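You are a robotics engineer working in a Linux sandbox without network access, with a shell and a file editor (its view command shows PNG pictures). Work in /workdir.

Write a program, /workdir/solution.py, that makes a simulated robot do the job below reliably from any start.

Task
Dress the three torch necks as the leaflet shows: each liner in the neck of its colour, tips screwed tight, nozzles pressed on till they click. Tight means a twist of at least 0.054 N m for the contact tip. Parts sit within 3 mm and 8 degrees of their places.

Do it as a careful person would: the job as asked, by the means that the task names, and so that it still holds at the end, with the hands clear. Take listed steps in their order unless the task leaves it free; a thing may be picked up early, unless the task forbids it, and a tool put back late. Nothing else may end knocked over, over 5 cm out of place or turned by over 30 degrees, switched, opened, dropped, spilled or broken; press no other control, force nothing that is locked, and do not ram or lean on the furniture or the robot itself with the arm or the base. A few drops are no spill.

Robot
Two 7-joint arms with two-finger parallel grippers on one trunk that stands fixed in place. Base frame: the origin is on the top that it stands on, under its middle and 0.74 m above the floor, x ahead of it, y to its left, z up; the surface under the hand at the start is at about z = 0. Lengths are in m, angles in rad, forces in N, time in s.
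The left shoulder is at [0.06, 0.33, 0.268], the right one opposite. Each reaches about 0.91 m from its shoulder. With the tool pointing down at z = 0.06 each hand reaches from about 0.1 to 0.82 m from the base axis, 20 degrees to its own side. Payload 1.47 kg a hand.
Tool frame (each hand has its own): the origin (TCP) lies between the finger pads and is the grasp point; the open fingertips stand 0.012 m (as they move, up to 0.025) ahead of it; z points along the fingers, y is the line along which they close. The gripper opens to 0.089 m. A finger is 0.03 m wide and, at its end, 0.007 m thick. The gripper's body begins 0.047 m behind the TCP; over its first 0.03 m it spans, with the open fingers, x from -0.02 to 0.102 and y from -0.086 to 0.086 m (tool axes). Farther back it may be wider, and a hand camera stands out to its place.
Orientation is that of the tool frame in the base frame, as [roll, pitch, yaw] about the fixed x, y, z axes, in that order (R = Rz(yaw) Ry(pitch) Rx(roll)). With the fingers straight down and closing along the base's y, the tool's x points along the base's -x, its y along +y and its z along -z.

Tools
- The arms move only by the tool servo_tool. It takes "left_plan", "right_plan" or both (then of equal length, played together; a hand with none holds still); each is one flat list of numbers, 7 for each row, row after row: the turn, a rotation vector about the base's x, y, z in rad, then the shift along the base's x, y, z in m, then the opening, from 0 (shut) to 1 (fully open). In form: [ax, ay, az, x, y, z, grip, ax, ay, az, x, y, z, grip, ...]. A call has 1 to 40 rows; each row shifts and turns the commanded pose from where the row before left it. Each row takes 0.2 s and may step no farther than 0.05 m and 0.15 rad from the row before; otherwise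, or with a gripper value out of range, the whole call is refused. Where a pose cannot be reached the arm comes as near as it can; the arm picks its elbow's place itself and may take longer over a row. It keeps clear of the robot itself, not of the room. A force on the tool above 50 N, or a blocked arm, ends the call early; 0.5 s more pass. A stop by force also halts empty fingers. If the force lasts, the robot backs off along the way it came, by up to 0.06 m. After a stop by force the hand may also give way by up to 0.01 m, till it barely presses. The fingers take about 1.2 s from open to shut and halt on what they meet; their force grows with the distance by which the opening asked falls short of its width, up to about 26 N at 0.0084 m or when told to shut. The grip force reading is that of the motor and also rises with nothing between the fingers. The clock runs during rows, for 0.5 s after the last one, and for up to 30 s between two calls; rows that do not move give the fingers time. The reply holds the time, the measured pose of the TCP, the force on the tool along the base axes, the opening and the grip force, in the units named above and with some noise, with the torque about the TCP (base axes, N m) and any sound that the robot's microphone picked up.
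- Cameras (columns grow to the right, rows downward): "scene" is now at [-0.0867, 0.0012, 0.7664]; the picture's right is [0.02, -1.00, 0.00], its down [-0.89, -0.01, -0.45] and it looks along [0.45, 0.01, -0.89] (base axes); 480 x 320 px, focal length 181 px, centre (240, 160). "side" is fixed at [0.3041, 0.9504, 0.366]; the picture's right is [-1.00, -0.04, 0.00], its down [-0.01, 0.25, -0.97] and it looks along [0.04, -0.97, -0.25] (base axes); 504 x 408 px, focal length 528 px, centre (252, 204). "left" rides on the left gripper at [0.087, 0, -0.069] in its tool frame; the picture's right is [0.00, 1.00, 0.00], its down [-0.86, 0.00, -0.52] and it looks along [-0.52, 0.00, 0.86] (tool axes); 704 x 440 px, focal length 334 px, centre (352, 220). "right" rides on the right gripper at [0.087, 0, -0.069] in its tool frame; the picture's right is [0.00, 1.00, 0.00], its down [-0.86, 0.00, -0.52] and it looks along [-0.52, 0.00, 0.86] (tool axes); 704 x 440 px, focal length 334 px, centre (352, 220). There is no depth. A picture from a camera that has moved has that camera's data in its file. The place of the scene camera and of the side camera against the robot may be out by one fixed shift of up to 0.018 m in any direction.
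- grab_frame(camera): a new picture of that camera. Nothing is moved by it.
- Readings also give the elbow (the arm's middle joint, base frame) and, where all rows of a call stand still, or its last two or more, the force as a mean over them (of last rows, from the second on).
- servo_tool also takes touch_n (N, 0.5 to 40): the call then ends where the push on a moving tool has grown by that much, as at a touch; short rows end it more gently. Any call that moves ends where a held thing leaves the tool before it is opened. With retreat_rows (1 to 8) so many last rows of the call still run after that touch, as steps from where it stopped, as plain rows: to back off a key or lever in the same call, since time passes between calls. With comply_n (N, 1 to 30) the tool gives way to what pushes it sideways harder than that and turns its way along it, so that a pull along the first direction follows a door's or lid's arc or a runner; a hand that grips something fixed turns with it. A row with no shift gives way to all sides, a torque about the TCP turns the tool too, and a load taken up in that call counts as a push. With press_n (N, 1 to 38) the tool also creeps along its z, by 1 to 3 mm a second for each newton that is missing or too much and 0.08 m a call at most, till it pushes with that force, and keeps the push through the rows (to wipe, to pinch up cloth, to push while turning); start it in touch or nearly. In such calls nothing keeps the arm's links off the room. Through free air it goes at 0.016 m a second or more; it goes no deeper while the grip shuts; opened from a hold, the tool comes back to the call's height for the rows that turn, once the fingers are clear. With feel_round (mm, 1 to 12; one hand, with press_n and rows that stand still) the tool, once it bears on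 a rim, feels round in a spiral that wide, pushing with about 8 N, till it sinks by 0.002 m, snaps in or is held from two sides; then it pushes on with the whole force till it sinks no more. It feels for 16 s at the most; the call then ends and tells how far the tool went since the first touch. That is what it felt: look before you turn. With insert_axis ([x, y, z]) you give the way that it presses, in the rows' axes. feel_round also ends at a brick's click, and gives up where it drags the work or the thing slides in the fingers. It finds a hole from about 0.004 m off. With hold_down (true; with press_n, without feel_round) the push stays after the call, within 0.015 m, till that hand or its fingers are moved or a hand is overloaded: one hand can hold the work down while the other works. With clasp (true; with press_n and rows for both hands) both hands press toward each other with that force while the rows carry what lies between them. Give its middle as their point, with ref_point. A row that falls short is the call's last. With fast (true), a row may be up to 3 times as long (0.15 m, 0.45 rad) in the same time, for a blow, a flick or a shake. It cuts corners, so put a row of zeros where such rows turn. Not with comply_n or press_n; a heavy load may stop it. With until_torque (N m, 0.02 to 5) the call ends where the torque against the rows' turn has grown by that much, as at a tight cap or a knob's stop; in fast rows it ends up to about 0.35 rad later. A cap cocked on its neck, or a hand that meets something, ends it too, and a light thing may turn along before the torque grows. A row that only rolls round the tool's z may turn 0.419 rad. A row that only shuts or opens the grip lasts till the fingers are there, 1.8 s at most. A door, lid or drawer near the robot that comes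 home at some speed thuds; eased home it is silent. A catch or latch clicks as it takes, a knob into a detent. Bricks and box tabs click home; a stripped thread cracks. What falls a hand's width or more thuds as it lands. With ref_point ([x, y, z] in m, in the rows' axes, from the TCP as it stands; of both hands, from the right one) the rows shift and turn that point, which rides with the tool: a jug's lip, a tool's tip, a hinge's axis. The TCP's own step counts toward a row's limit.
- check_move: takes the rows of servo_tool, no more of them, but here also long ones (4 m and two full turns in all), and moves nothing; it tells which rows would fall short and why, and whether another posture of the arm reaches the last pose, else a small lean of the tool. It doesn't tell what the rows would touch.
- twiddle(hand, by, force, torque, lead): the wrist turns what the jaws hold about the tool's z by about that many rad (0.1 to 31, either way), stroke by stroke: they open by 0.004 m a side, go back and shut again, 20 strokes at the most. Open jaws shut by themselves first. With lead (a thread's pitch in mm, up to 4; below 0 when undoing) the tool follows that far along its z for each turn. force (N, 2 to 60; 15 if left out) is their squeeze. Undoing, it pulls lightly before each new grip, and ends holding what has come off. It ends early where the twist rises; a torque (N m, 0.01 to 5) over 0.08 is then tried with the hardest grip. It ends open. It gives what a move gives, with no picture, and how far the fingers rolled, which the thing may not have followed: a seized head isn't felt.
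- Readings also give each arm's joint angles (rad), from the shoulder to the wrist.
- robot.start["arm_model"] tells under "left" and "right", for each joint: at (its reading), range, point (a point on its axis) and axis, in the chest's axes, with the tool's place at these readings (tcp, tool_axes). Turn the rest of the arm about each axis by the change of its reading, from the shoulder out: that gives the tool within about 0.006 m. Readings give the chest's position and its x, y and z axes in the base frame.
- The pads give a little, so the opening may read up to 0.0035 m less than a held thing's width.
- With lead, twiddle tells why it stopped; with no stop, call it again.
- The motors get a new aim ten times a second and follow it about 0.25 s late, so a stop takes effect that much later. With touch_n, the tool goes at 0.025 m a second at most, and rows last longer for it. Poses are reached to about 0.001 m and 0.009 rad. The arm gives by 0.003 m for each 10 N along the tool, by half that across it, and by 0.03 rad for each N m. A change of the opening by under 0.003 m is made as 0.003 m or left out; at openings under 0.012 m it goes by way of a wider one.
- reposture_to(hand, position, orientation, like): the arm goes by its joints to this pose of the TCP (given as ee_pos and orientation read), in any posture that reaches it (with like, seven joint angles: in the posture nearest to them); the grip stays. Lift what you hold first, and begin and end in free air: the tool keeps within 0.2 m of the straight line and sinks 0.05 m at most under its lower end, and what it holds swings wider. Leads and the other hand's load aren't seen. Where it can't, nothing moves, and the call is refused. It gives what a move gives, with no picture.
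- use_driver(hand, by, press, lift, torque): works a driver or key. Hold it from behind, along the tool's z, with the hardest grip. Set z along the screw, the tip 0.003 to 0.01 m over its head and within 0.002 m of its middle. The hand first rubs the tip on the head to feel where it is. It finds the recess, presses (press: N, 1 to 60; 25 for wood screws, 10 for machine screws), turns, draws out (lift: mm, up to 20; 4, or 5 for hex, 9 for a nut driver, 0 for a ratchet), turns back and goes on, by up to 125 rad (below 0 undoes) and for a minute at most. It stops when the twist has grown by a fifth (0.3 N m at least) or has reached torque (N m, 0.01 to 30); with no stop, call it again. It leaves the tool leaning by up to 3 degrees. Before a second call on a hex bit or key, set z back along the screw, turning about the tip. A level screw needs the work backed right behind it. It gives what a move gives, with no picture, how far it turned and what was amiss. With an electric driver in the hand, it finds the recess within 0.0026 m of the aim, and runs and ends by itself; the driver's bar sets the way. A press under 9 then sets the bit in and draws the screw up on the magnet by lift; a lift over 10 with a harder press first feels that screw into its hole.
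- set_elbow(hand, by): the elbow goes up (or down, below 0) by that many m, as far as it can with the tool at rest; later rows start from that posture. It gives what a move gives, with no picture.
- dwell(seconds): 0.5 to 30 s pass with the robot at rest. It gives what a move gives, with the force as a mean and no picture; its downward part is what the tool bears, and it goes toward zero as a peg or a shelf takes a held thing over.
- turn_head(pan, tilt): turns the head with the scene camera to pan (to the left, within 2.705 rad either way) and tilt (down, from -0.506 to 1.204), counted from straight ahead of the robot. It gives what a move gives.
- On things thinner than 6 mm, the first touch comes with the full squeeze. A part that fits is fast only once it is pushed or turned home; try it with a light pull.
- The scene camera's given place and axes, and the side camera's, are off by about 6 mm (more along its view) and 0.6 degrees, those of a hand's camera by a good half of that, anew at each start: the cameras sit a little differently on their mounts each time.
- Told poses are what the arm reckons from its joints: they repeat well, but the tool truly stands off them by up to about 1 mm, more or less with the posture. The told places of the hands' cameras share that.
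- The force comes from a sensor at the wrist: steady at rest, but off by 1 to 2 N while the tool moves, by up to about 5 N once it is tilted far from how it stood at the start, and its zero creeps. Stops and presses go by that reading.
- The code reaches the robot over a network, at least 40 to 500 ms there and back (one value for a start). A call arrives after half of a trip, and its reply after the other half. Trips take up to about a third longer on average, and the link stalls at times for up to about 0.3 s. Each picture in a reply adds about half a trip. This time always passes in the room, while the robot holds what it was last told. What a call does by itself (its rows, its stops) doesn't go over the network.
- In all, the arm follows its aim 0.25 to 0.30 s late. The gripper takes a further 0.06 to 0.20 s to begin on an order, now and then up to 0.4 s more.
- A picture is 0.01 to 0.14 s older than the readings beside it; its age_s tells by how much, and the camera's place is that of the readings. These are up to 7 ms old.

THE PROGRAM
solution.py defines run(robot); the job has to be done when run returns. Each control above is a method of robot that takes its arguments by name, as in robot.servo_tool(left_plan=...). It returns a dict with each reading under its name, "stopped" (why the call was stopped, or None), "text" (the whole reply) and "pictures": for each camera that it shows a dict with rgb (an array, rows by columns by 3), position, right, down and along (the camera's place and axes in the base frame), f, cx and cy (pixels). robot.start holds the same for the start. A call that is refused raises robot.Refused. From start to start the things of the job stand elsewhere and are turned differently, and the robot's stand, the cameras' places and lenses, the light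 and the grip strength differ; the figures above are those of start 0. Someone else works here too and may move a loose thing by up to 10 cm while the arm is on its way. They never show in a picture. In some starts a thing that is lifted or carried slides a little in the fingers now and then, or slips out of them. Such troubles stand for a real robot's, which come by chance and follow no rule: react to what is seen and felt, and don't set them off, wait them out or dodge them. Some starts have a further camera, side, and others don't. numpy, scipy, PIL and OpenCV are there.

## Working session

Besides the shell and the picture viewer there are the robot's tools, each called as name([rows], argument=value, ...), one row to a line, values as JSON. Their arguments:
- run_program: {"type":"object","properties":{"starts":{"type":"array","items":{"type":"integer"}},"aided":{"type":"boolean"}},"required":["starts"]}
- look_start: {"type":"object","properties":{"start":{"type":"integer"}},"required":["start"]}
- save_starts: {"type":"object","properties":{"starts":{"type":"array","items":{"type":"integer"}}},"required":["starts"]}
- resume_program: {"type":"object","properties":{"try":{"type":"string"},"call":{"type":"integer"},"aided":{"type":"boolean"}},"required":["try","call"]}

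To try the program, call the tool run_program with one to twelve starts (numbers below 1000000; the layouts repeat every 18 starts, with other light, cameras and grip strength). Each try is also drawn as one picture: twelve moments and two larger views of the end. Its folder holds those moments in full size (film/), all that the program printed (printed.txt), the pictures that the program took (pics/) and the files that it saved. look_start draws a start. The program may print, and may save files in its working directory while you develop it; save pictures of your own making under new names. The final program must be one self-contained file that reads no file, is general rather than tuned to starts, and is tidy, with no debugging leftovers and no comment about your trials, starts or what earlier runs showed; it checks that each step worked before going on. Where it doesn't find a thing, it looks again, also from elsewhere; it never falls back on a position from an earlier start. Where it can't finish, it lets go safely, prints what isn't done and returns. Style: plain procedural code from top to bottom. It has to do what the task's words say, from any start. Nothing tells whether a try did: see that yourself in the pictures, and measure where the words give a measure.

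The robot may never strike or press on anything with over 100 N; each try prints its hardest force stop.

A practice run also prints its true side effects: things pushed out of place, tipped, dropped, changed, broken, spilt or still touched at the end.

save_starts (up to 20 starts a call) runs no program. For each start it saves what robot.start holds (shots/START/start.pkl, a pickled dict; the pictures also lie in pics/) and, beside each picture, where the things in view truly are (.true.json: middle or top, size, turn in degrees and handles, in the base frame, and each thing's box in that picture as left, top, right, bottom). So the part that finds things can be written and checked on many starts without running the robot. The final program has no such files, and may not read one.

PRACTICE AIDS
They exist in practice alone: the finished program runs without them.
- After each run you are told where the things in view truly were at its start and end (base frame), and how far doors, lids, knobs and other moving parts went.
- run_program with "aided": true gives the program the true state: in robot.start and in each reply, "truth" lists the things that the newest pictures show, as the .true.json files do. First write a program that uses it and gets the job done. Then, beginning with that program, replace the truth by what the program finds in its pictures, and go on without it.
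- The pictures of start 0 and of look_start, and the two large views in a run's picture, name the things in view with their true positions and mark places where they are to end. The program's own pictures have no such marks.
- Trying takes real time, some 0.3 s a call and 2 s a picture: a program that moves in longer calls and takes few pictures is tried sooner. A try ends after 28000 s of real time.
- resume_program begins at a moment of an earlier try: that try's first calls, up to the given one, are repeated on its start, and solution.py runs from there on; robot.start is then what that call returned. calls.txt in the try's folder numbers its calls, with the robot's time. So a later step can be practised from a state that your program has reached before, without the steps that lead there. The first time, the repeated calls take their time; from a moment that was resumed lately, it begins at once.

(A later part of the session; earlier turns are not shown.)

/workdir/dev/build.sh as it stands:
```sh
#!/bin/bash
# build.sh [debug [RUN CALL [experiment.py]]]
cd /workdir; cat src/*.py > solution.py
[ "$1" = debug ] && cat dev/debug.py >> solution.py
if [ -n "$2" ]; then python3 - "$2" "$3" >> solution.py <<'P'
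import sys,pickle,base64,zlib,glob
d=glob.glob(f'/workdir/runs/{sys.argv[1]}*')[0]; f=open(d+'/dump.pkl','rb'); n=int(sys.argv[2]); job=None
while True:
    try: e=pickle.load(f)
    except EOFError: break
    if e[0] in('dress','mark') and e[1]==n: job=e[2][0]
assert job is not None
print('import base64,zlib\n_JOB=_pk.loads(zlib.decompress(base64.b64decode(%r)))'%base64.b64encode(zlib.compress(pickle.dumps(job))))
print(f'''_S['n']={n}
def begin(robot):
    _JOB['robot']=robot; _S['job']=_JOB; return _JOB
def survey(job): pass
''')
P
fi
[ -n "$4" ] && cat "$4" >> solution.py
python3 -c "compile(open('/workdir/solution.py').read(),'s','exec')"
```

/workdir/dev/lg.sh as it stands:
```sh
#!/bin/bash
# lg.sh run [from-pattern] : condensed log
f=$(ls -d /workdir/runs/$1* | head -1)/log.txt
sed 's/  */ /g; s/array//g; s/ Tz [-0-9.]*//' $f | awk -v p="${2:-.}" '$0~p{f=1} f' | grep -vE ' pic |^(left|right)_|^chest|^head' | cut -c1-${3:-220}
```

```bash
cd /workdir; cat src/85_necks.py src/90_job.py; dev/build.sh debug
```

```text
# ---------------------------------------------------------------- work at a neck

# For each kind: how low its foot is taken while held, and how low it must have got to be let go.
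DEPTHS = {"liner": (0.099, 0.114), "ring": (0.104, 0.123), "diffuser": (0.106, 0.123), "tip": (0.118, 0.1245), "nozzle": (0.108, 0.116)}
# For each kind: the opening at which the fingertips bear on its top, and the push that takes it home.
PUSHES = {"liner": (0.0, 4), "ring": (0.017, 5), "diffuser": (0.0165, 5), "nozzle": (0.0145, 25)}
TIP_TORQUE, TIP_LEAD = 0.09, 1.0


def family(kind):
    return kind.split()[-1]


def neck_solids(job, colour):
    """A neck and what it wears, as (kind, pose)."""
    T = pose(p=job["necks"][colour])
    return [("collar", T), ("stem", T)] + [(kind, shifted(T, SEATS[kind] * Z)) for kind in job["dressed"][colour]]


def neck_top(job, colour):
    return max(T[2, 3] + length(kind) for kind, T in neck_solids(job, colour))


def foot_of(job, hand):
    return apply(tool_pose(job, hand), job["held"][hand]["pose"][:3, 3]) + job["bias"][hand]


def register(job, view, colour, screens=()):
    """Shift the view's camera across its line of sight till the neck lies where the picture shows it."""
    solids = neck_solids(job, colour)
    across = frame(job["necks"][colour] + 0.11 * Z - eye(view))[:, :2]
    items = [(view, solid_edges(kind, [solid for solid in solids if solid[0] != kind] + list(screens)),
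              lambda x, T=T: shifted(T, across @ x)) for kind, T in solids]
    shift = across @ fit_edges(items, [2 * MM, 2 * MM], (5, 3, 2, 1.5))[0]
    view["camera"] = shifted(view["camera"], -shift)
    job["bias"][view["hand"]] = view["tool"][:3, 3] - shift - tool_pose(job, view["hand"])[:3, 3]
    return view


def bring_to_neck(job, hand, kind, colour):
    """Set the hand over the neck, with the part or to work on it, and the other hand's camera where it sees both."""
    spotter, neck, width = other(hand), job["necks"][colour], 2 * radius(kind)
    U = job["held"][hand]["pose"] if job["held"][hand] else inverse(tool_at(DOWN, BARE[kind] * Z, 0, 0, width))
    low, high = DEPTHS[family(kind)][0], neck_top(job, colour) + 0.02 + length(kind) * (not job["held"][hand])
    targets = np.array([pose(turn(yaw * Z), neck + low * Z) @ inverse(U) for yaw in np.arange(0, 6.2, np.pi / 12)])
    park(job, spotter)
    postures, costs = rate_poses(job, hand, targets, 0.5 + 0.5 * targets[:, 0, 0], (high - low) * Z, gripper_boxes(width + 0.012),
                                 room_boxes(job, neck=colour), arm_body(job, spotter))
    go_to_best(job, hand, np.array([shifted(T, (high - low) * Z) for T in targets]), postures, costs)
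    tool = tool_pose(job, hand)
    bare = apply(tool @ U, np.linspace(0.05, 0.6, 8)[:, None] * length(kind) * Z)[:8 * bool(job["held"][hand])]
    boxes, centres, radii = arm_body(job, hand)
    sweep = placed(shifted(tool, (low - high) * Z), gripper_boxes(width + 0.012))[6:]
    if kind == "tip":
        sweep += disc_boxes(neck + 0.21 * Z, 0.11, 0.1)
    sight = unit(apply(tool, CAMERA[:3, 3]) - bare.mean(0)) if len(bare) else Z
    go_to_best(job, spotter, *rate_looks(job, spotter, np.vstack([bare, neck + np.outer([0.09, 0.1, 0.11, 0.12], Z)]), (0.3, 0.15, 0.5),
                                         (0.23, 0.27, 0.31), lambda sights: 5 * ramp(sights @ sight, 0.2, 0.9),
                                         (boxes[:12], centres, radii), colour, sweep))
    set_grip(job, spotter, OPEN)


def line_up(job, hand, colour):
    """Stand the held part on the neck's axis, a little above it."""
    held = job["held"][hand]
    kind = held["kind"]
    for _ in range(3):
        screens = [(kind, tool_pose(job, hand) @ held["pose"])]
        gauge(job, hand, [register(job, look(job, name, colour), colour, screens) for name in HANDS])
        goal = job["necks"][colour] + (neck_top(job, colour) + 5 * MM) * Z - job["bias"][hand]
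        T = job["aim"][hand] @ held["pose"]
        target = pose(swing(T[:3, 2], Z) @ T[:3, :3], goal) @ inverse(held["pose"])
        boxes = room_boxes(job, neck=colour) + arm_body(job, other(hand))[0]
        if box_gaps(target[None], hand_boxes(job, hand), boxes)[0] < 2 * MM or not can_move(job, hand, target):
            raise Trouble(f"the {kind} has turned in the fingers")
        move(job, hand, target, 0.005, touch_n=5)
        if norm((T[:3, 3] - goal) * [1, 1, 0.3]) < 1.5 * MM and T[2, 2] > np.cos(0.05):
            break
    settle(job, hand, held["pose"][:3, 3], goal)


def press(job, hand, force, rows=5, **options):
    """Push straight down with this force; what was heard and felt."""
    reply = call(job, "servo_tool", **{hand + "_plan": [0, 0, 0, 0, 0, 0, job["grip"][hand]] * rows}, press_n=force, **options)
    job["aim"][hand] = tool_pose(job, hand)
    return reply["text"]


def lower(job, hand, depth, enough):
    """Lower the held part toward the depth, feeling for the way where it bears on a rim; whether it got far enough."""
    for _ in range(2):
        if foot_of(job, hand)[2] > enough:
            move_by(job, hand, (depth - foot_of(job, hand)[2]) * Z, 0.0015, touch_n=3)
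        if foot_of(job, hand)[2] > enough:
            press(job, hand, 8, feel_round=3)
    return foot_of(job, hand)[2] < enough


def set_on(job, hand, colour):
    """Put the held part onto the neck and let go of it."""
    kind = job["held"][hand]["kind"]
    for _ in range(3):
        line_up(job, hand, colour)
        if lower(job, hand, *DEPTHS[family(kind)]):
            if kind in ("tip", "nozzle"):
                press(job, hand, 6)
            let_go(job, hand)
            job["last seen"][kind] = job["necks"][colour]
            return
        move_by(job, hand, (neck_top(job, colour) + 5 * MM - foot_of(job, hand)[2]) * Z, 0.005)
    raise Trouble(f"the {kind} doesn't go onto the {colour} neck")


def height_on_neck(job, kind, colour, views):
    """How far the part stands above its seat on this neck, or None where the views don't show it there."""
    covers, seat = neck_solids(job, colour), pose(p=job["necks"][colour] + SEATS[kind] * Z)
    shifts = grid([0, -0.7, 0.7], [0, -0.7, 0.7], np.arange(-1, 30, 0.5)).reshape(-1, 3) * MM
    rows = as_row(kind, seat) + np.pad(shifts, ((0, 0), (0, 3)))
    fits = np.mean([outline_fit(view, kind, rows, False, covers) for view in views], axis=0)
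    first = shifts[fits.argmax()]
    items = [(view, solid_edges(kind, covers), lambda x: shifted(seat, first + x)) for view in views]
    lift = first[2] + fit_edges(items, [0.5 * MM, 0.5 * MM, 1.5 * MM], (2.5, 2, 1.5))[0][2]
    return lift if fits.max() > 0.35 else None


def inspect(job, hand, kind, colour):
    """Draw the hand up from the neck and see how far the part stands above its seat; None if it isn't there."""
    T = tool_pose(job, hand)
    move_by(job, hand, max(0.0, SEATS[kind] + length(kind) + 0.06 - T[2, 3]) * Z, 0.012)
    screens = [(kind, pose(p=job["necks"][colour] + (SEATS[kind] + k) * Z)) for k in (0, 0.01, 0.02) if "liner" not in kind]
    return height_on_neck(job, kind, colour, [register(job, look(job, name, colour), colour, screens) for name in HANDS])


def stand_over(job, hand, colour, height, width):
    """Set the empty hand upright on the neck's axis, its fingertips at this height."""
    R = job["aim"][hand][:3, :3]
    goal = job["necks"][colour] + (height + finger_end(width)) * Z - job["bias"][hand]
    move(job, hand, pose(swing(R[:, 2], -Z) @ R, goal), 0.005, touch_n=6)
    settle(job, hand, finger_end(width) * Z, goal - finger_end(width) * Z)


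def push_home(job, hand, kind, colour, lift, harder):
    """Push a part down to its seat with the fingertips; whether it clicked."""
    width, force = PUSHES[family(kind)]
    top = SEATS[kind] + length(kind)
    stand_over(job, hand, colour, top + lift + 0.012, width)
    set_grip(job, hand, width)
    move_by(job, hand, -(lift + 0.014) * Z, 0.002, touch_n=3)
    heard = press(job, hand, force * (1.4 if harder else 1), 10)
    move_by(job, hand, 0.03 * Z, 0.008)
    set_grip(job, hand, 0.04)
    return "heard" in heard


def screw_tight(job, hand, colour, lift):
    """Turn the tip down its thread till the wrist feels the twist; whether it did."""
    set_grip(job, hand, 0.024)
    stand_over(job, hand, colour, SEATS["tip"] + length("tip") + lift + 5 * MM, 0.012)
    stand_over(job, hand, colour, SEATS["tip"] + BARE["tip"] + lift, 0.012)
    for _ in range(3):
        text = call(job, "twiddle", hand=hand, by=28, lead=TIP_LEAD, torque=TIP_TORQUE)["text"]
        job["aim"][hand] = tool_pose(job, hand)
        if "stopped" in text:
            break
    set_grip(job, hand, 0.03)
    return "rose to the torque" in text


def finish(job, hand, kind, colour):
    """Bring a part that was let go on a neck to its seat and see that it is there; False if it isn't on the neck."""
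    fast = kind not in ("tip", "nozzle")
    for attempt in range(4):
        lift = inspect(job, hand, kind, colour)
        if lift is None or (lift < 2 * MM and fast):
            return lift is not None
        if kind == "tip":
            fast = screw_tight(job, hand, colour, lift)
        else:
            fast = push_home(job, hand, kind, colour, lift, attempt > 0) or fast or attempt > 0
    raise Hopeless(f"the {kind} doesn't go home on the {colour} neck")


# ---------------------------------------------------------------- the job

def holder(job):
    return next((hand for hand in HANDS if job["held"][hand]), None)


def fetch(job, kind):
    """Get a part of this kind into a hand that holds it by its top; that hand."""
    if not holder(job):
        pick(job, kind)
    if job["held"][holder(job)]["use"] == "shift":
        put_down(job, holder(job))
        pick(job, kind)
    if job["held"][holder(job)]["use"] == "shift":
        raise Trouble(f"the {kind} still lies awkwardly")
    if job["held"][holder(job)]["use"] == "pass":
        pass_over(job, holder(job))
    return holder(job)


def dress(job, kind, colour):
    """Put one part onto one neck, beginning anew from wherever a trouble leaves things."""
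    job["failed grasps"], unchecked = [], []
    for _ in range(14):
        try:
            if unchecked and not holder(job):
                hand = unchecked.pop()
                bring_to_neck(job, hand, kind, colour)
            else:
                hand = fetch(job, kind)
                bring_to_neck(job, hand, kind, colour)
                unchecked = [hand, other(hand)]
                set_on(job, hand, colour)
            if finish(job, hand, kind, colour):
                job["dressed"][colour].append(kind)
                return
            print(f"the {kind} isn't to be seen on the {colour} neck")
            unchecked = unchecked[1:]
        except Trouble as trouble:
            print(f"{trouble}; trying again")
            make_safe(job)
    raise Hopeless(f"the {kind} for the {colour} neck gave too much trouble")


def let_go_safely(job):
    """Put down whatever is held, and take both hands away."""
    for hand in HANDS * 2:
        try:
            make_safe(job)
            if job["held"][hand]:
                put_down(job, hand)
            park(job, hand)
        except Trouble as trouble:
            print(trouble)


def begin(robot):
    """All that is known at the start; till the table is seen, the room above it counts as taken."""
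    arms = {hand: arm_model(robot.start, hand) for hand in HANDS}
    job = {"robot": robot, "reading": robot.start, "arms": arms, "stand": stand_boxes(arms),
           "park": {hand: park_posture(arms[hand]) for hand in HANDS},
           "furniture": [box(np.eye(4), [0.2, -0.7, 0], [1, 0.7, 0.18]), box(np.eye(4), [0.58, -0.7, 0], [1, 0.7, 0.28])],
           "block": None, "necks": {}, "dressed": {colour: [] for colour in NECK_COLOURS},
           "parts": [], "last seen": {}, "failed grasps": [], "held": dict.fromkeys(HANDS),
           "random": np.random.default_rng(0), "mounts": {}, "tints": {}, "bias": {}, "grip": dict.fromkeys(HANDS, 1.0)}
    job["aim"] = {hand: tool_pose(job, hand) for hand in HANDS}
    return job


def run(robot):
    job = begin(robot)
    steps = {colour: [colour + " liner", "ring", "diffuser", "tip", "nozzle"] for colour in NECK_COLOURS}
    try:
        survey(job)
    except Trouble as trouble:
        print(trouble)
    for step, colour in product(range(5), job["necks"]):
        if len(job["dressed"][colour]) == step:
            try:
                dress(job, steps[colour][step], colour)
            except Hopeless as reason:
                print(reason)
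                let_go_safely(job)
    let_go_safely(job)
    missing = [f"{kind} on the {colour} neck" for colour in steps for kind in steps[colour] if kind not in job["dressed"][colour]]
    print("Not done: " + ", ".join(missing) if missing else "All three necks are dressed.")
```

run_program(starts=[1,2,6,7,8,9], aided=true)

```text
start 1: the program ran to its end; ended at 458 s after 249 calls; force stops 0; side effects: none; picture: runs/016_start1/film.png
truly, at the start (base frame, m): blue wire liner middle [0.305, 0.15, 0.029], turned -90.0 degrees; insulator ring middle [0.399, 0.249, 0.006], turned -96.0 degrees; gas diffuser middle [0.128, 0.197, 0.007], turned -66.0 degrees; red wire liner middle [0.305, 0.1, 0.029], turned -90.0 degrees; insulator ring middle [0.253, 0.199, 0.006], turned 57.0 degrees; gas diffuser middle [0.321, -0.117, 0.007], turned -143.0 degrees; yellow wire liner middle [0.305, 0.2, 0.029], turned -90.0 degrees; insulator ring middle [0.035, -0.106, 0.006], turned 149.0 degrees; gas diffuser middle [0.138, -0.031, 0.007], turned 3.0 degrees; contact tip middle [0.332, -0.397, 0.006], turned 102.0 degrees; plated nozzle middle [0.227, -0.305, 0.013], turned -169.0 degrees; contact tip middle [0.32, -0.311, 0.006], turned 142.0 degrees; plated nozzle middle [0.354, -0.224, 0.013], turned -179.0 degrees; contact tip middle [0.237, -0.36, 0.006], turned -123.0 degrees; plated nozzle middle [0.152, -0.303, 0.013], turned -91.0 degrees; leaflet middle [0.478, -0.127, 0.133], turned -86.0 degrees
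truly, at the end (base frame, m): blue wire liner middle [0.24, -0.015, 0.117], turned 132.0 degrees; insulator ring middle [0.399, 0.249, 0.006], turned -96.0 degrees; gas diffuser middle [0.128, 0.197, 0.007], turned -66.0 degrees; red wire liner middle [0.24, -0.1, 0.117], turned -101.0 degrees; insulator ring middle [0.253, 0.199, 0.006], turned 57.0 degrees; gas diffuser middle [0.325, -0.115, 0.007], turned -142.0 degrees; yellow wire liner middle [0.335, -0.134, 0.002], turned -115.0 degrees; insulator ring middle [0.035, -0.106, 0.006], turned 149.0 degrees; gas diffuser middle [0.138, -0.031, 0.007], turned 3.0 degrees; contact tip middle [0.332, -0.397, 0.006], turned 102.0 degrees; plated nozzle middle [0.227, -0.305, 0.013], turned -169.0 degrees; contact tip middle [0.32, -0.311, 0.006], turned 142.0 degrees; plated nozzle middle [0.353, -0.224, 0.012], turned -179.0 degrees; contact tip middle [0.237, -0.36, 0.006], turned -123.0 degrees; plated nozzle middle [0.152, -0.303, 0.013], turned -91.0 degrees; leaflet middle [0.478, -0.127, 0.133], turned -86.0 degrees
the yellow liner has turned in the fingers; trying again
the yellow liner isn't to be seen on the yellow neck
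the yellow liner isn't to be seen on the yellow neck
the yellow liner isn't to be seen on the yellow neck
the yellow liner isn't to be seen on the yellow neck
the yellow liner can't be got at; trying again
the yellow liner can't be got at; trying again

start 2: the program ran to its end; ended at 1477 s after 749 calls; force stops 3, the hardest at 50 N; side effects: none; picture: runs/016_start2/film.png
truly, at the start (base frame, m): blue wire liner middle [0.305, 0.25, 0.029], turned -90.0 degrees; insulator ring middle [0.093, 0.011, 0.006], turned -86.0 degrees; gas diffuser middle [0.054, 0.214, 0.007], turned 115.0 degrees; red wire liner middle [0.305, 0.2, 0.029], turned -90.0 degrees; insulator ring middle [0.115, 0.198, 0.006], turned -164.0 degrees; gas diffuser middle [0.261, 0.204, 0.007], turned 71.0 degrees; yellow wire liner middle [0.305, 0.3, 0.029], turned -90.0 degrees; insulator ring middle [0.257, 0.38, 0.006], turned -71.0 degrees; gas diffuser middle [0.219, 0.194, 0.007], turned 133.0 degrees; contact tip middle [0.407, -0.164, 0.006], turned -5.0 degrees; plated nozzle middle [0.002, -0.183, 0.013], turned -40.0 degrees; contact tip middle [0.159, -0.106, 0.006], turned -57.0 degrees; plated nozzle middle [0.339, 0.094, 0.013], turned 133.0 degrees; contact tip middle [0.445, -0.255, 0.006], turned -50.0 degrees; plated nozzle middle [0.237, -0.223, 0.013], turned -34.0 degrees; leaflet middle [0.518, 0.104, 0.133], turned -99.0 degrees
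truly, at the end (base frame, m): insulator ring middle [0.239, 0.085, 0.098], turned 84.0 degrees; gas diffuser middle [0.24, -0.085, 0.111], turned 19.0 degrees; insulator ring middle [0.24, 0.0, 0.098], turned 34.0 degrees; gas diffuser middle [0.24, 0.085, 0.111], turned -119.0 degrees; insulator ring middle [0.24, -0.085, 0.098], turned 98.0 degrees; gas diffuser middle [0.24, 0.0, 0.111], turned 124.0 degrees; contact tip middle [0.24, -0.085, 0.137], turned 87.0 degrees; plated nozzle middle [0.24, -0.085, 0.131], turned -100.0 degrees; contact tip middle [0.24, 0.085, 0.137], turned 76.0 degrees; plated nozzle middle [0.24, 0.085, 0.131], turned -95.0 degrees; contact tip middle [0.24, 0.0, 0.137], turned 80.0 degrees; plated nozzle middle [0.24, 0.0, 0.131], turned -82.0 degrees
the right arm was stopped on its way; trying again
the right arm was stopped on its way; trying again
the right arm was stopped on its way; trying again
the right arm was stopped on its way; trying again
the right arm was stopped on its way; trying again
the right arm was stopped on its way; trying again
All three necks are dressed.

start 6: the program ran to its end; ended at 1389 s after 766 calls; force stops 0; side effects: none; picture: runs/016_start6/film.png
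truly, at the start (base frame, m): blue wire liner middle [0.355, 0.15, 0.029], turned -90.0 degrees; insulator ring middle [0.468, 0.062, 0.006], turned -154.0 degrees; gas diffuser middle [0.111, -0.094, 0.007], turned 91.0 degrees; red wire liner middle [0.355, 0.1, 0.029], turned -90.0 degrees; insulator ring middle [0.172, 0.021, 0.006], turned -93.0 degrees; gas diffuser middle [0.185, -0.142, 0.007], turned 151.0 degrees; yellow wire liner middle [0.355, 0.2, 0.029], turned -90.0 degrees; insulator ring middle [0.453, 0.206, 0.006], turned 178.0 degrees; gas diffuser middle [0.414, 0.004, 0.007], turned -90.0 degrees; contact tip middle [0.222, -0.374, 0.006], turned -16.0 degrees; plated nozzle middle [0.399, -0.282, 0.013], turned -158.0 degrees; contact tip middle [0.401, -0.101, 0.006], turned -30.0 degrees; plated nozzle middle [0.183, -0.184, 0.013], turned 1.0 degrees; contact tip middle [0.422, -0.382, 0.006], turned 142.0 degrees; plated nozzle middle [0.114, -0.411, 0.013], turned -160.0 degrees; leaflet middle [0.571, -0.198, 0.133], turned -90.0 degrees
truly, at the end (base frame, m): insulator ring middle [0.29, -0.015, 0.098], turned 120.0 degrees; gas diffuser middle [0.29, -0.1, 0.111], turned 114.0 degrees; red wire liner middle [0.29, -0.1, 0.117], turned -95.0 degrees; insulator ring middle [0.29, -0.099, 0.098], turned -74.0 degrees; gas diffuser middle [0.29, -0.185, 0.111], turned 67.0 degrees; yellow wire liner middle [0.29, -0.185, 0.117], turned -126.0 degrees; insulator ring middle [0.29, -0.185, 0.098], turned 136.0 degrees; gas diffuser middle [0.29, -0.015, 0.111], turned -129.0 degrees; contact tip middle [0.29, -0.1, 0.137], turned -102.0 degrees; plated nozzle middle [0.291, -0.1, 0.131], turned -87.0 degrees; contact tip middle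 [0.29, -0.185, 0.137], turned 95.0 degrees; plated nozzle middle [0.29, -0.015, 0.131], turned -100.0 degrees; contact tip middle [0.29, -0.015, 0.137], turned 94.0 degrees; plated nozzle middle [0.29, -0.185, 0.131], turned -150.0 degrees
the fingers missed the tip; trying again
All three necks are dressed.

start 7: the program ran to its end; ended at 1468 s after 650 calls; force stops 0; side effects: neck nozzle is still touched; picture: runs/016_start7/film.png
truly, at the start (base frame, m): blue wire liner middle [0.355, 0.25, 0.029], turned -90.0 degrees; insulator ring middle [0.385, 0.065, 0.006], turned -27.0 degrees; gas diffuser middle [0.3, 0.187, 0.007], turned 50.0 degrees; red wire liner middle [0.355, 0.2, 0.029], turned -90.0 degrees; insulator ring middle [0.481, 0.304, 0.006], turned 78.0 degrees; gas diffuser middle [0.28, 0.253, 0.007], turned -69.0 degrees; yellow wire liner middle [0.355, 0.3, 0.029], turned -90.0 degrees; insulator ring middle [0.133, 0.163, 0.006], turned -68.0 degrees; gas diffuser middle [0.212, 0.403, 0.007], turned -20.0 degrees; contact tip middle [0.277, -0.198, 0.006], turned -163.0 degrees; plated nozzle middle [0.262, -0.326, 0.013], turned 100.0 degrees; contact tip middle [0.222, -0.104, 0.006], turned -99.0 degrees; plated nozzle middle [0.14, -0.14, 0.013], turned 168.0 degrees; contact tip middle [0.344, -0.16, 0.006], turned 28.0 degrees; plated nozzle middle [0.141, -0.395, 0.013], turned -93.0 degrees; leaflet middle [0.55, -0.089, 0.133], turned -83.0 degrees
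truly, at the end (base frame, m): insulator ring middle [0.29, -0.085, 0.098], turned 7.0 degrees; gas diffuser middle [0.29, 0.085, 0.111], turned 41.0 degrees; insulator ring middle [0.29, 0.086, 0.098], turned 25.0 degrees; gas diffuser middle [0.29, -0.085, 0.111], turned 107.0 degrees; insulator ring middle [0.29, 0.0, 0.098], turned 65.0 degrees; gas diffuser middle [0.29, 0.0, 0.111], turned 140.0 degrees; contact tip middle [0.29, 0.085, 0.137], turned -92.0 degrees; plated nozzle middle [0.29, 0.085, 0.131], turned 89.0 degrees; contact tip middle [0.29, -0.085, 0.137], turned 109.0 degrees; plated nozzle middle [0.14, -0.14, 0.013], turned 168.0 degrees; contact tip middle [0.29, 0.0, 0.137], turned -93.0 degrees; plated nozzle middle [0.137, -0.45, 0.168], turned -4.0 degrees
the diffuser isn't as it was seen before; trying again
the right arm can't reach the nozzle; trying again
the right arm can't reach the nozzle; trying again
the right arm can't reach the nozzle; trying again
the right arm finds no place to work from; trying again
the right arm finds no place to work from; trying again
the right arm finds no place to work from; trying again
the right arm finds no place to work from; trying again

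start 8: the program ran to its end; ended at 1973 s after 900 calls; force stops 0; side effects: none; picture: runs/016_start8/film.png
truly, at the start (base frame, m): blue wire liner middle [0.405, 0.2, 0.029], turned -90.0 degrees; insulator ring middle [0.449, 0.082, 0.006], turned 118.0 degrees; gas diffuser middle [0.262, -0.127, 0.007], turned -179.0 degrees; red wire liner middle [0.405, 0.15, 0.029], turned -90.0 degrees; insulator ring middle [0.223, -0.09, 0.006], turned 11.0 degrees; gas diffuser middle [0.26, 0.289, 0.007], turned -36.0 degrees; yellow wire liner middle [0.405, 0.25, 0.029], turned -90.0 degrees; insulator ring middle [0.323, 0.258, 0.006], turned -80.0 degrees; gas diffuser middle [0.553, 0.333, 0.007], turned -10.0 degrees; contact tip middle [0.341, -0.236, 0.006], turned 55.0 degrees; plated nozzle middle [0.458, -0.089, 0.013], turned 84.0 degrees; contact tip middle [0.297, -0.41, 0.006], turned -28.0 degrees; plated nozzle middle [0.43, -0.311, 0.013], turned 85.0 degrees; contact tip middle [0.265, -0.022, 0.006], turned 178.0 degrees; plated nozzle middle [0.172, -0.287, 0.013], turned -32.0 degrees; leaflet middle [0.621, -0.052, 0.133], turned -82.0 degrees
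truly, at the end (base frame, m): insulator ring middle [0.34, -0.05, 0.098], turned 90.0 degrees; gas diffuser middle [0.34, 0.035, 0.111], turned -172.0 degrees; insulator ring middle [0.34, 0.035, 0.098], turned 29.0 degrees; gas diffuser middle [0.34, -0.049, 0.111], turned 119.0 degrees; insulator ring middle [0.34, -0.135, 0.098], turned -120.0 degrees; gas diffuser middle [0.34, -0.135, 0.111], turned 132.0 degrees; contact tip middle [0.34, -0.135, 0.137], turned -16.0 degrees; plated nozzle middle [0.34, -0.05, 0.131], turned -85.0 degrees; contact tip middle [0.34, -0.05, 0.137], turned 154.0 degrees; plated nozzle middle [0.34, 0.035, 0.131], turned -84.0 degrees; contact tip middle [0.34, 0.035, 0.137], turned -118.0 degrees; plated nozzle middle [0.36, -0.331, 0.027], turned -91.0 degrees
the tip left the fingers; trying again
the tip left the fingers; trying again
the tip left the fingers; trying again
no nozzle is to be found

start 9: the program ran to its end; ended at 324 s after 196 calls; force stops 0; side effects: neck insulator is still touched; picture: runs/016_start9/film.png
truly, at the start (base frame, m): blue wire liner middle [0.405, 0.2, 0.029], turned -90.0 degrees; insulator ring middle [0.459, 0.074, 0.006], turned -49.0 degrees; gas diffuser middle [0.433, 0.006, 0.007], turned -79.0 degrees; red wire liner middle [0.405, 0.15, 0.029], turned -90.0 degrees; insulator ring middle [0.496, 0.314, 0.006], turned -64.0 degrees; gas diffuser middle [0.342, 0.24, 0.007], turned 115.0 degrees; yellow wire liner middle [0.405, 0.25, 0.029], turned -90.0 degrees; insulator ring middle [0.303, 0.379, 0.006], turned -98.0 degrees; gas diffuser middle [0.339, 0.133, 0.007], turned -133.0 degrees; contact tip middle [0.193, -0.337, 0.006], turned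 70.0 degrees; plated nozzle middle [0.381, -0.496, 0.013], turned -165.0 degrees; contact tip middle [0.434, -0.24, 0.006], turned -28.0 degrees; plated nozzle middle [0.224, -0.012, 0.013], turned 87.0 degrees; contact tip middle [0.273, -0.032, 0.006], turned -20.0 degrees; plated nozzle middle [0.305, -0.316, 0.013], turned -34.0 degrees; leaflet middle [0.626, -0.074, 0.133], turned -90.0 degrees
truly, at the end (base frame, m): insulator ring middle [0.467, 0.298, 0.208], turned -91.0 degrees; gas diffuser middle [0.433, 0.006, 0.007], turned -79.0 degrees; insulator ring middle [0.503, 0.394, 0.006], turned -74.0 degrees; gas diffuser middle [0.342, 0.24, 0.007], turned 115.0 degrees; insulator ring middle [0.34, 0.035, 0.098], turned 76.0 degrees; gas diffuser middle [0.339, 0.133, 0.007], turned -133.0 degrees; contact tip middle [0.193, -0.337, 0.006], turned 70.0 degrees; plated nozzle middle [0.381, -0.496, 0.013], turned -165.0 degrees; contact tip middle [0.434, -0.24, 0.006], turned -28.0 degrees; plated nozzle middle [0.224, -0.012, 0.013], turned 87.0 degrees; contact tip middle [0.273, -0.032, 0.006], turned -20.0 degrees; plated nozzle middle [0.305, -0.316, 0.013], turned -34.0 degrees; leaflet middle [0.626, -0.074, 0.133], turned -90.0 degrees
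the ring left the fingers; trying again
the fingers missed the ring; trying again
the left arm finds no place to work from; trying again
the left arm finds no place to work from; trying again
the left arm finds no place to work from; trying again
the left arm finds no place to work from; trying again
the left arm finds no place to work from; trying again
the left arm finds no place to work from; trying again
the left arm finds no place to work from; trying again
```

```bash
cd /workdir; dev/lg.sh 016_start1 '===== yellow liner' 230 | head -90
```

```text
===== yellow liner yellow after call 97 cpu 21 wall 184
pick yellow liner
 plan yellow liner [304. 201.] ('fit', 'left', 0.7, 'tilt 0')
 98 repos r 175.7 [ 363.1 -508.3 264.3] F [0.8, 0.4, 0.1] w 0.0889 e [ 0.5 -0.7 0.1] [-0. -1. -1.] 
 99 repos r 177.8 [ 49.2 -710.2 340.3] F [0.3, 0.3, -0.4] w 0.0889 e [ 0.2 -0.5 0.3] [ 2. -3. 1.] 
 100 servo l 179.4 [ 239.2 -100. 202. ] F [-0.3, 0.1, -0.4] w 0.0201 e [-0.3 0. -0.6] [ 0. -1. 1.] 
 101 repos l 182.2 [304.3 200.4 117.6] F [-0.4, 0.1, -0.1] w 0.0201 e [ 0. -0.7 -0.1] [ 1. -2. -2.] 
 part yellow liner [304. 200.6 29. ] yaw 0 rise 1.00 seen 0.85 fit 1.00 | truth d=[ 1. -0.6 -0. ] tilt 0 yaw -90.0 z [0.004, 0.054]
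 plan yellow liner [304. 201.] ('fit', 'left', 0.6, 'tilt 0')
 103 servo l 185.1 [304.6 200.5 108.3] F [-0.3, 0.1, 0.1] w 0.0201 e [ 0.6 -0.1 0.6] [ 2. -1. -1.] 
 105 servo l 188.0 [304.4 200. 63. ] F [-0.4, 0.2, 0.1] w 0.0201 {'touch_n': 5} e [ 0.4 -0.6 0.3] [ 2. -1. -1.] 
 106 servo l 189.7 [304.3 200. 63. ] F [-0.2, 0.1, 0.1] w 0.0049 e [ 0.3 -0.6 0.3] [ 2. -1. -1.] 
 107 servo l 192.1 [304. 200.1 86.5] F [-0.4, 0.2, -0.1] w 0.0049 e [-0. -0.5 -0.2] [ 2. -1. -1.] 
 108 servo l 193.8 [303.7 200.7 141.1] F [-0.4, 0.2, -0.2] w 0.0049 e [-0.3 0.1 -0.6] [ 2. -1. -2.] 
bring_to_neck left yellow liner yellow
 109 repos l 195.7 [330.2 16.4 198.8] F [-0.1, 0.0, -0.1] w 0.0049 e [-0.3 -0.8 -0.5] [-2. 1. 0.] 
 110 repos l 197.5 [ 240.4 -186.2 206.4] F [-0.3, 0.0, 0.0] w 0.0049 e [-0.3 -0.6 0.4] [-1. -3. -1.] 
 111 repos r 200.8 [ 302.8 -539.3 262.9] F [0.6, 0.4, -0.1] w 0.0889 e [-0.5 -1. 0.6] [-1. -0. -5.] 
 112 repos r 202.7 [ 317.2 -263.6 217.8] F [0.8, 0.0, 0.8] w 0.0889 e [-0.4 -0.7 0.1] [-0. 4. 1.] 
set_on left yellow
 gauge fit 0.58 in tool [-2.4 0.1 59.1] [ 0.097 0.002 -0.995] moved [-2.4 0.1 0.1] foot [ 243.2 -187.6 147.8] [-0.088 0.052 0.995] bias {'l': ([ 0.1, -1. , 1. ]), 'r': ([-0.1, 0.1, 1.2])} | truth d=[ 0. 0.3 -0.7] tilt 0 yaw -159.0
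 116 servo l 205.8 [ 243.8 -186.6 190.1] F [-0.3, 0.1, 0.2] w 0.0049 {'touch_n': 5} e [ 0.2 -0.1 0.1] [ 1. -2. -1.] 
 gauge fit 0.62 in tool [-5.8 0. 64. ] [ 0.387 0.004 -0.922] moved [-3.4 -0. 5. ] foot [ 243.9 -186.9 126.2] [-0.256 0.15 0.955] bias {'l': ([ 0.3, -0.7, 0.4]), 'r': ([0.1, 0.1, 1.2])} | truth d=[ 3.5 -1.9 5.9] tilt 6 yaw -160.0 z
!!! the yellow liner has turned in the fingers; trying again
make_safe
 119 servo l 209.6 [ 243.1 -186.3 229.5] F [-0.3, 0.0, -0.1] w 0.0049 {'touch_n': 15} e [-0.7 0.3 -0.6] [-0. 0. 2.] 
bring_to_neck left yellow liner yellow
 120 repos r 212.4 [ 303. -538. 261.5] F [0.7, 0.4, -0.4] w 0.0889 e [ 0.3 1. -0.5] [3. 2. 4.] 
 121 repos r 214.2 [ 48.4 -708.5 339.8] F [-0.3, 0.8, -0.5] w 0.0889 e [-0.6 1.2 -0.2] [-0. -4. -2.] 
 122 repos l 215.9 [ 260.1 -185.9 207.5] F [-0.5, 0.0, -0.1] w 0.0049 e [-0.2 0.1 -0.8] [-1. 3. -1.] 
 123 repos r 218.9 [ 250.6 -538. 245.8] F [0.7, 0.4, -0.3] w 0.0889 e [-0.9 -0.6 -0.3] [-1. -2. -1.] 
 124 repos r 220.7 [ 270.7 -300. 199.8] F [1.1, 0.3, 0.1] w 0.0889 e [-0.6 0. -0. ] [-2. -0. 0.] 
set_on left yellow
 gauge fit 0.45 in tool [-6.4 -0. 65. ] [ 0.425 0.007 -0.905] moved [-0.7 -0.1 1. ] foot [ 240.7 -186.4 145.5] [-0.041 0.003 0.999] bias {'l': ([-0.1, -1. , 0.3]), 'r': ([ 1. , -0.2, 1.2])} | truth d=[7.4 0.4 5.5] tilt 23 yaw -128
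 128 servo l 223.7 [ 262.6 -184.6 193. ] F [-0.5, -0.1, 0.2] w 0.0049 {'touch_n': 5} e [-0.2 0.5 -0.2] [-1. -1. -1.] 
 gauge fit 0.37 in tool [-11.8 -0.1 66. ] [ 0.529 0.008 -0.848] moved [-5.4 -0. 1. ] foot [ 245.4 -185. 128.3] [-0.119 0.002 0.993] bias {'l': ([ 0.1, -0.7, 0.1]), 'r': ([0.8, 0.1, 1.3])} | truth d=[ 6.6 -0.1 8.8] tilt 25 yaw -128
 132 servo l 226.3 [ 266.1 -185.1 193.6] F [-0.5, -0.1, 0.1] w 0.0049 {'touch_n': 5} e [ 0.4 0.4 -0.5] [-3. 0. 0.] 
 gauge fit 0.34 in tool [-9.8 0.1 68.6] [ 0.468 0.005 -0.884] moved [2.1 0.1 2.6] foot [ 238.4 -185.5 130.5] [ 0.071 -0.001 0.997] bias {'l': ([ 0.4, -0.9, 0.3]), 'r': ([0.9, 0.1, 1.2])} | truth d=[7.8 0.5 9.5] tilt 32 yaw -126.0 
 136 servo l 228.9 [ 263.8 -185. 196. ] F [-0.4, -0.2, 0.2] w 0.0049 {'touch_n': 5} e [-0.2 0.2 -0.9] [ 0. -2. 1.] 
 137 servo l 232.6 [ 264.4 -185.3 178.3] F [0.0, -0.1, 0.6] w 0.0049 {'touch_n': 3} e [ 0.4 -0.1 13.5] [-2. -3. 2.] ['stopped in row 15 (left hand): the force on the tool changed by as much as was asked; the commanded pose now l']
 lowered to [ 241.5 -185.9 113.3] | truth d=[ 7.5 0.9 34.7] tilt 28 yaw -127.0 z [0.124, 0.172]
 138 servo l 234.1 [ 264.2 -185.3 178.4] F [-0.5, 0.0, 0.2] w 0.0167 e [ 0.2 -0.1 0.1] [-2. -2. 2.] ['heard: thud']
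finish left yellow liner yellow
 139 servo l 235.3 [ 264.3 -184.9 202.6] F [-0.4, -0.2, 0.1] w 0.0167 e [0.3 0.3 0.7] [-2. -4. 2.] 
 lift None | truth d=[ 119.1 1.7 -115. ] tilt 90 yaw 50.0 z [-0.001, 0.006]
!!! the yellow liner isn't to be seen on the yellow neck
bring_to_neck right yellow liner yellow
 142 repos l 238.7 [ 264.6 -184.8 370. ] F [-0.7, -0.1, 0.3] w 0.0167 e [ 0.3 -0.1 -0. ] [0. 2. 3.] 
 143 repos l 240.7 [548.7 192.9 378.4] F [-0.5, -0.3, -0.1] w 0.0167 e [ 0.2 1.3 -0.2] [-1. -1. 2.] 
 144 repos l 243.5 [414.6 600.9 369. ] F [-0.3, 0.0, -0.2] w 0.0167 e [ 0.2 -0.9 -0.2] [ 1. -0. -1.] [-0.56 -0.03 -0.16 1.66 0.14 1.59 -0.67] 
 145 repos l 245.6 [ 48.5 708.9 339.1] F [-0.1, 0.1, 0.1] w 0.0167 e [-0.3 -1.1 -0.9] [-2. -4. -2.] 
 146 repos r 249.5 [ 250.4 -250. 210.8] F [0.4, -0.1, 0.2] w 0.0889 e [-0.3 -0.2 0.1] [-1. -2. -2.] 
 147 repos r 252.2 [ 240.9 -185.3 255.8] F [0.2, 0.3, 0.0] w 0.0889 e [0. 0.4 0.1] [-4. -3. 6.] 
 148 repos l 255.2 [386.8 570.7 295.2] F [-0.2, 0.0, -0.5] w 0.0167 e [ 1.7 -1.5 -0.5] [ 1. 8. -2.] 
 149 repos l 257.9 [489.1 225.3 266.9] F [-0.3, -0.3, -0.9] w 0.0167 e [ 0.1 0.8 -0.3] [-1. 1. 4.] 
 150 repos l 260.5 [301.2 -82.5 240.6] F [-0.7, -0.6, -0.7] w 0.0167 e [1.1 0.6 0.6] [-1. -2. 3.] 
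 151 repos l 262.6 [300.1 -82.6 161.7] F [-0.7, -0.5, -0.6] w 0.0167 e [0. 0.5 0.2] [-1. -2. 3.] 
 152 servo l 264.7 [300.2 -82.6 161.7] F [-0.6, -0.6, -0.6] w 0.0889 e [0.1 0.5 0.2] [-2. -2. 2.] 
finish right yellow liner yellow
 153 servo r 265.7 [ 241. -185.5 255.7] F [0.1, 0.1, -0.4] w 0.0889 e [ 0.1 0.2 -0. ] [-4. -2. 2.] 
 lift None | truth d=[ 119.1 1.7 -115. ] tilt 90 yaw 50.0 z [-0.001, 0.006]
!!! the yellow liner isn't to be seen on the yellow neck
pick yellow liner
 156 repos l 269.9 [299.4 -82.2 300.2] F [-0.8, -0.7, -0.9] w 0.0889 e [0.1 0.3 0.2] [-1. -2. -3.] 
 157 repos l 272.6 [485.7 229.6 302.9] F [-0.4, -0.3, -0.9] w 0.0889 e [-0.5 -1.1 0.3] [-0. 4. -1.] 
 158 repos l 274.5 [378.4 575.2 313. ] F [-0.4, 0.1, -0.6] w 0.0889 e [-1.2 -0.1 0. ] [ 2. -1. -2.] 
 159 repos l 277.1 [ 49.7 710.1 340.6] F [-0.4, 0.2, 0.2] w 0.0889 e [0.9 0.1 0.6] [ 5. -3. -0.] 
 160 repos r 280.0 [ 221. -114.4 195.1] F [0.2, 0.3, 0.2] w 0.0889 e [-0.2 -0.3 -0.1] [-1. 1. 0.] 
 part yellow liner [ 358.1 -183.7 2.5] yaw -41 rise 0.00 seen 0.69 fit 0.45 | truth d=[ 1.9 -0.3 -0.5] tilt 90 yaw 50.0 z [-0.001, 0.006]
 part diffuser [ -44.7 -338.3 10. ] yaw -21 rise 0.00 seen 0.43 fit 0.21 | truth d=[182.7 307.3 -3. ] tilt 0 yaw 3.0 z [0.0, 0.014]
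examine
 162 repos r 284.6 [ 356.8 -152.9 190.2] F [0.1, 0.2, -0.2] w 0.0889 e [-0.6 -0. 0.2] [-2. 2. 3.] 
 163 repos r 286.7 [ 357.2 -153.1 120.1] F [0.2, 0.2, -0.3] w 0.0889 e [-0.2 -0.2 -0.2] [-0. 2. 3.] 
 165 repos r 289.1 [ 357.1 -153.1 140.4] F [0.2, -0.3, -0.1] w 0.0889 e [-0. -0.1 0.4] [ 1. -3. -0.] 
 166 repos r 293.1 [ 365.1 -212.1 140.1] F [0.1, 0.0, -0.2] w 0.0889 e [-0.2 0.4 0.1] [-2. 0. 3.] 
 167 repos r 294.2 [ 365.1 -212.5 120.4] F [0.2, 0.2, -0.1] w 0.0889 e [-0.2 -0. 0.1] [-2. 0. 3.] 
 free fit 0.73 [ 359.5 -184.8 1.6] [-0.77 0.64 0. ] | truth d=[0.5 0.8 0.4] tilt 90 yaw 50.0 z [-0.001, 0.006]
 plan yellow liner [ 360. -186.] ('pass', 'right', 4.5, 'tilt 0')
 169 servo r 298.6 [ 365.1 -212.4 120.7] F [0.2, 0.1, 0.2] w 0.0182 e [-0.2 0.1 0.4] [-2. 0. 3.] 
 170 repos r 303.8 [ 345.3 -173.6 140.3] F [0.4, -0.1, -0.3] w 0.0182 e [ 0. -0.2 0.3] [ 3. 1. -0.] 
 171 repos r 305.1 [ 345.5 -173.6 81. ] F [0.5, 0.2, -0.1] w 0.0182 e [ 0.2 -0.2 0.1] [ 1. 2. -2.] 
 part diffuser [ 321.3 -117.5 7. ] yaw 0 rise 1.00 seen 0.77 fit 1.00 | truth d=[-0.3 0.5 -0. ] tilt 0 yaw -143.0 z [0.0, 0.014]
 part yellow liner [ 359.2 -184.7 2.5] yaw -40 rise 0.00 seen 0.75 fit 0.95 | truth d=[ 0.8 0.7 -0.5] tilt 90 yaw 50.0 z [-0.001, 0.006]
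 part diffuser [ 356. -250.8 10. ] yaw -79 rise 0.00 seen 0.43 fit 0.21 | truth d=[-35. 133.8 -3. ] tilt 0 yaw -143.0 z [0.0, 0.014]
 part diffuser [ 245.4 -306.2 10. ] yaw 14 rise 0.00 seen 0.39 fit 0.17 | truth d=[ 75.6 189.2 -3. ] tilt 0 yaw -143.0 z [0.0, 0.014]
 plan yellow liner [ 359. -185.] ('pass', 'right', 4.4, 'tilt 0')
 173 servo r 307.8 [ 345.5 -172.1 71.1] F [0.1, -0.2, 0.3] w 0.0182 e [0.8 0.3 0.2] [3. 0. 1.] 
 175 servo r 310.8 [ 344.9 -172.2 26.4] F [0.2, 0.0, 0.0] w 0.0182 {'touch_n': 5} e [0.2 0.2 0.5] [2. 1. 1.] 
 176 servo r 312.6 [ 345. -172. 24.5] F [0.0, -0.2, 0.8] w 0.0186 {'touch_n': 2} e [0.3 0.4 2.6] [3. 0. 1.] ['stopped in row 5 (right hand): the force on the tool changed by as much as was asked; the commanded pose now l']
 177 servo r 313.6 [ 344.9 -172.1 24.5] F [0.1, -0.1, 0.1] w 0.0182 e [ 0.2 0.3 -0.4] [3. 0. 1.] 
```

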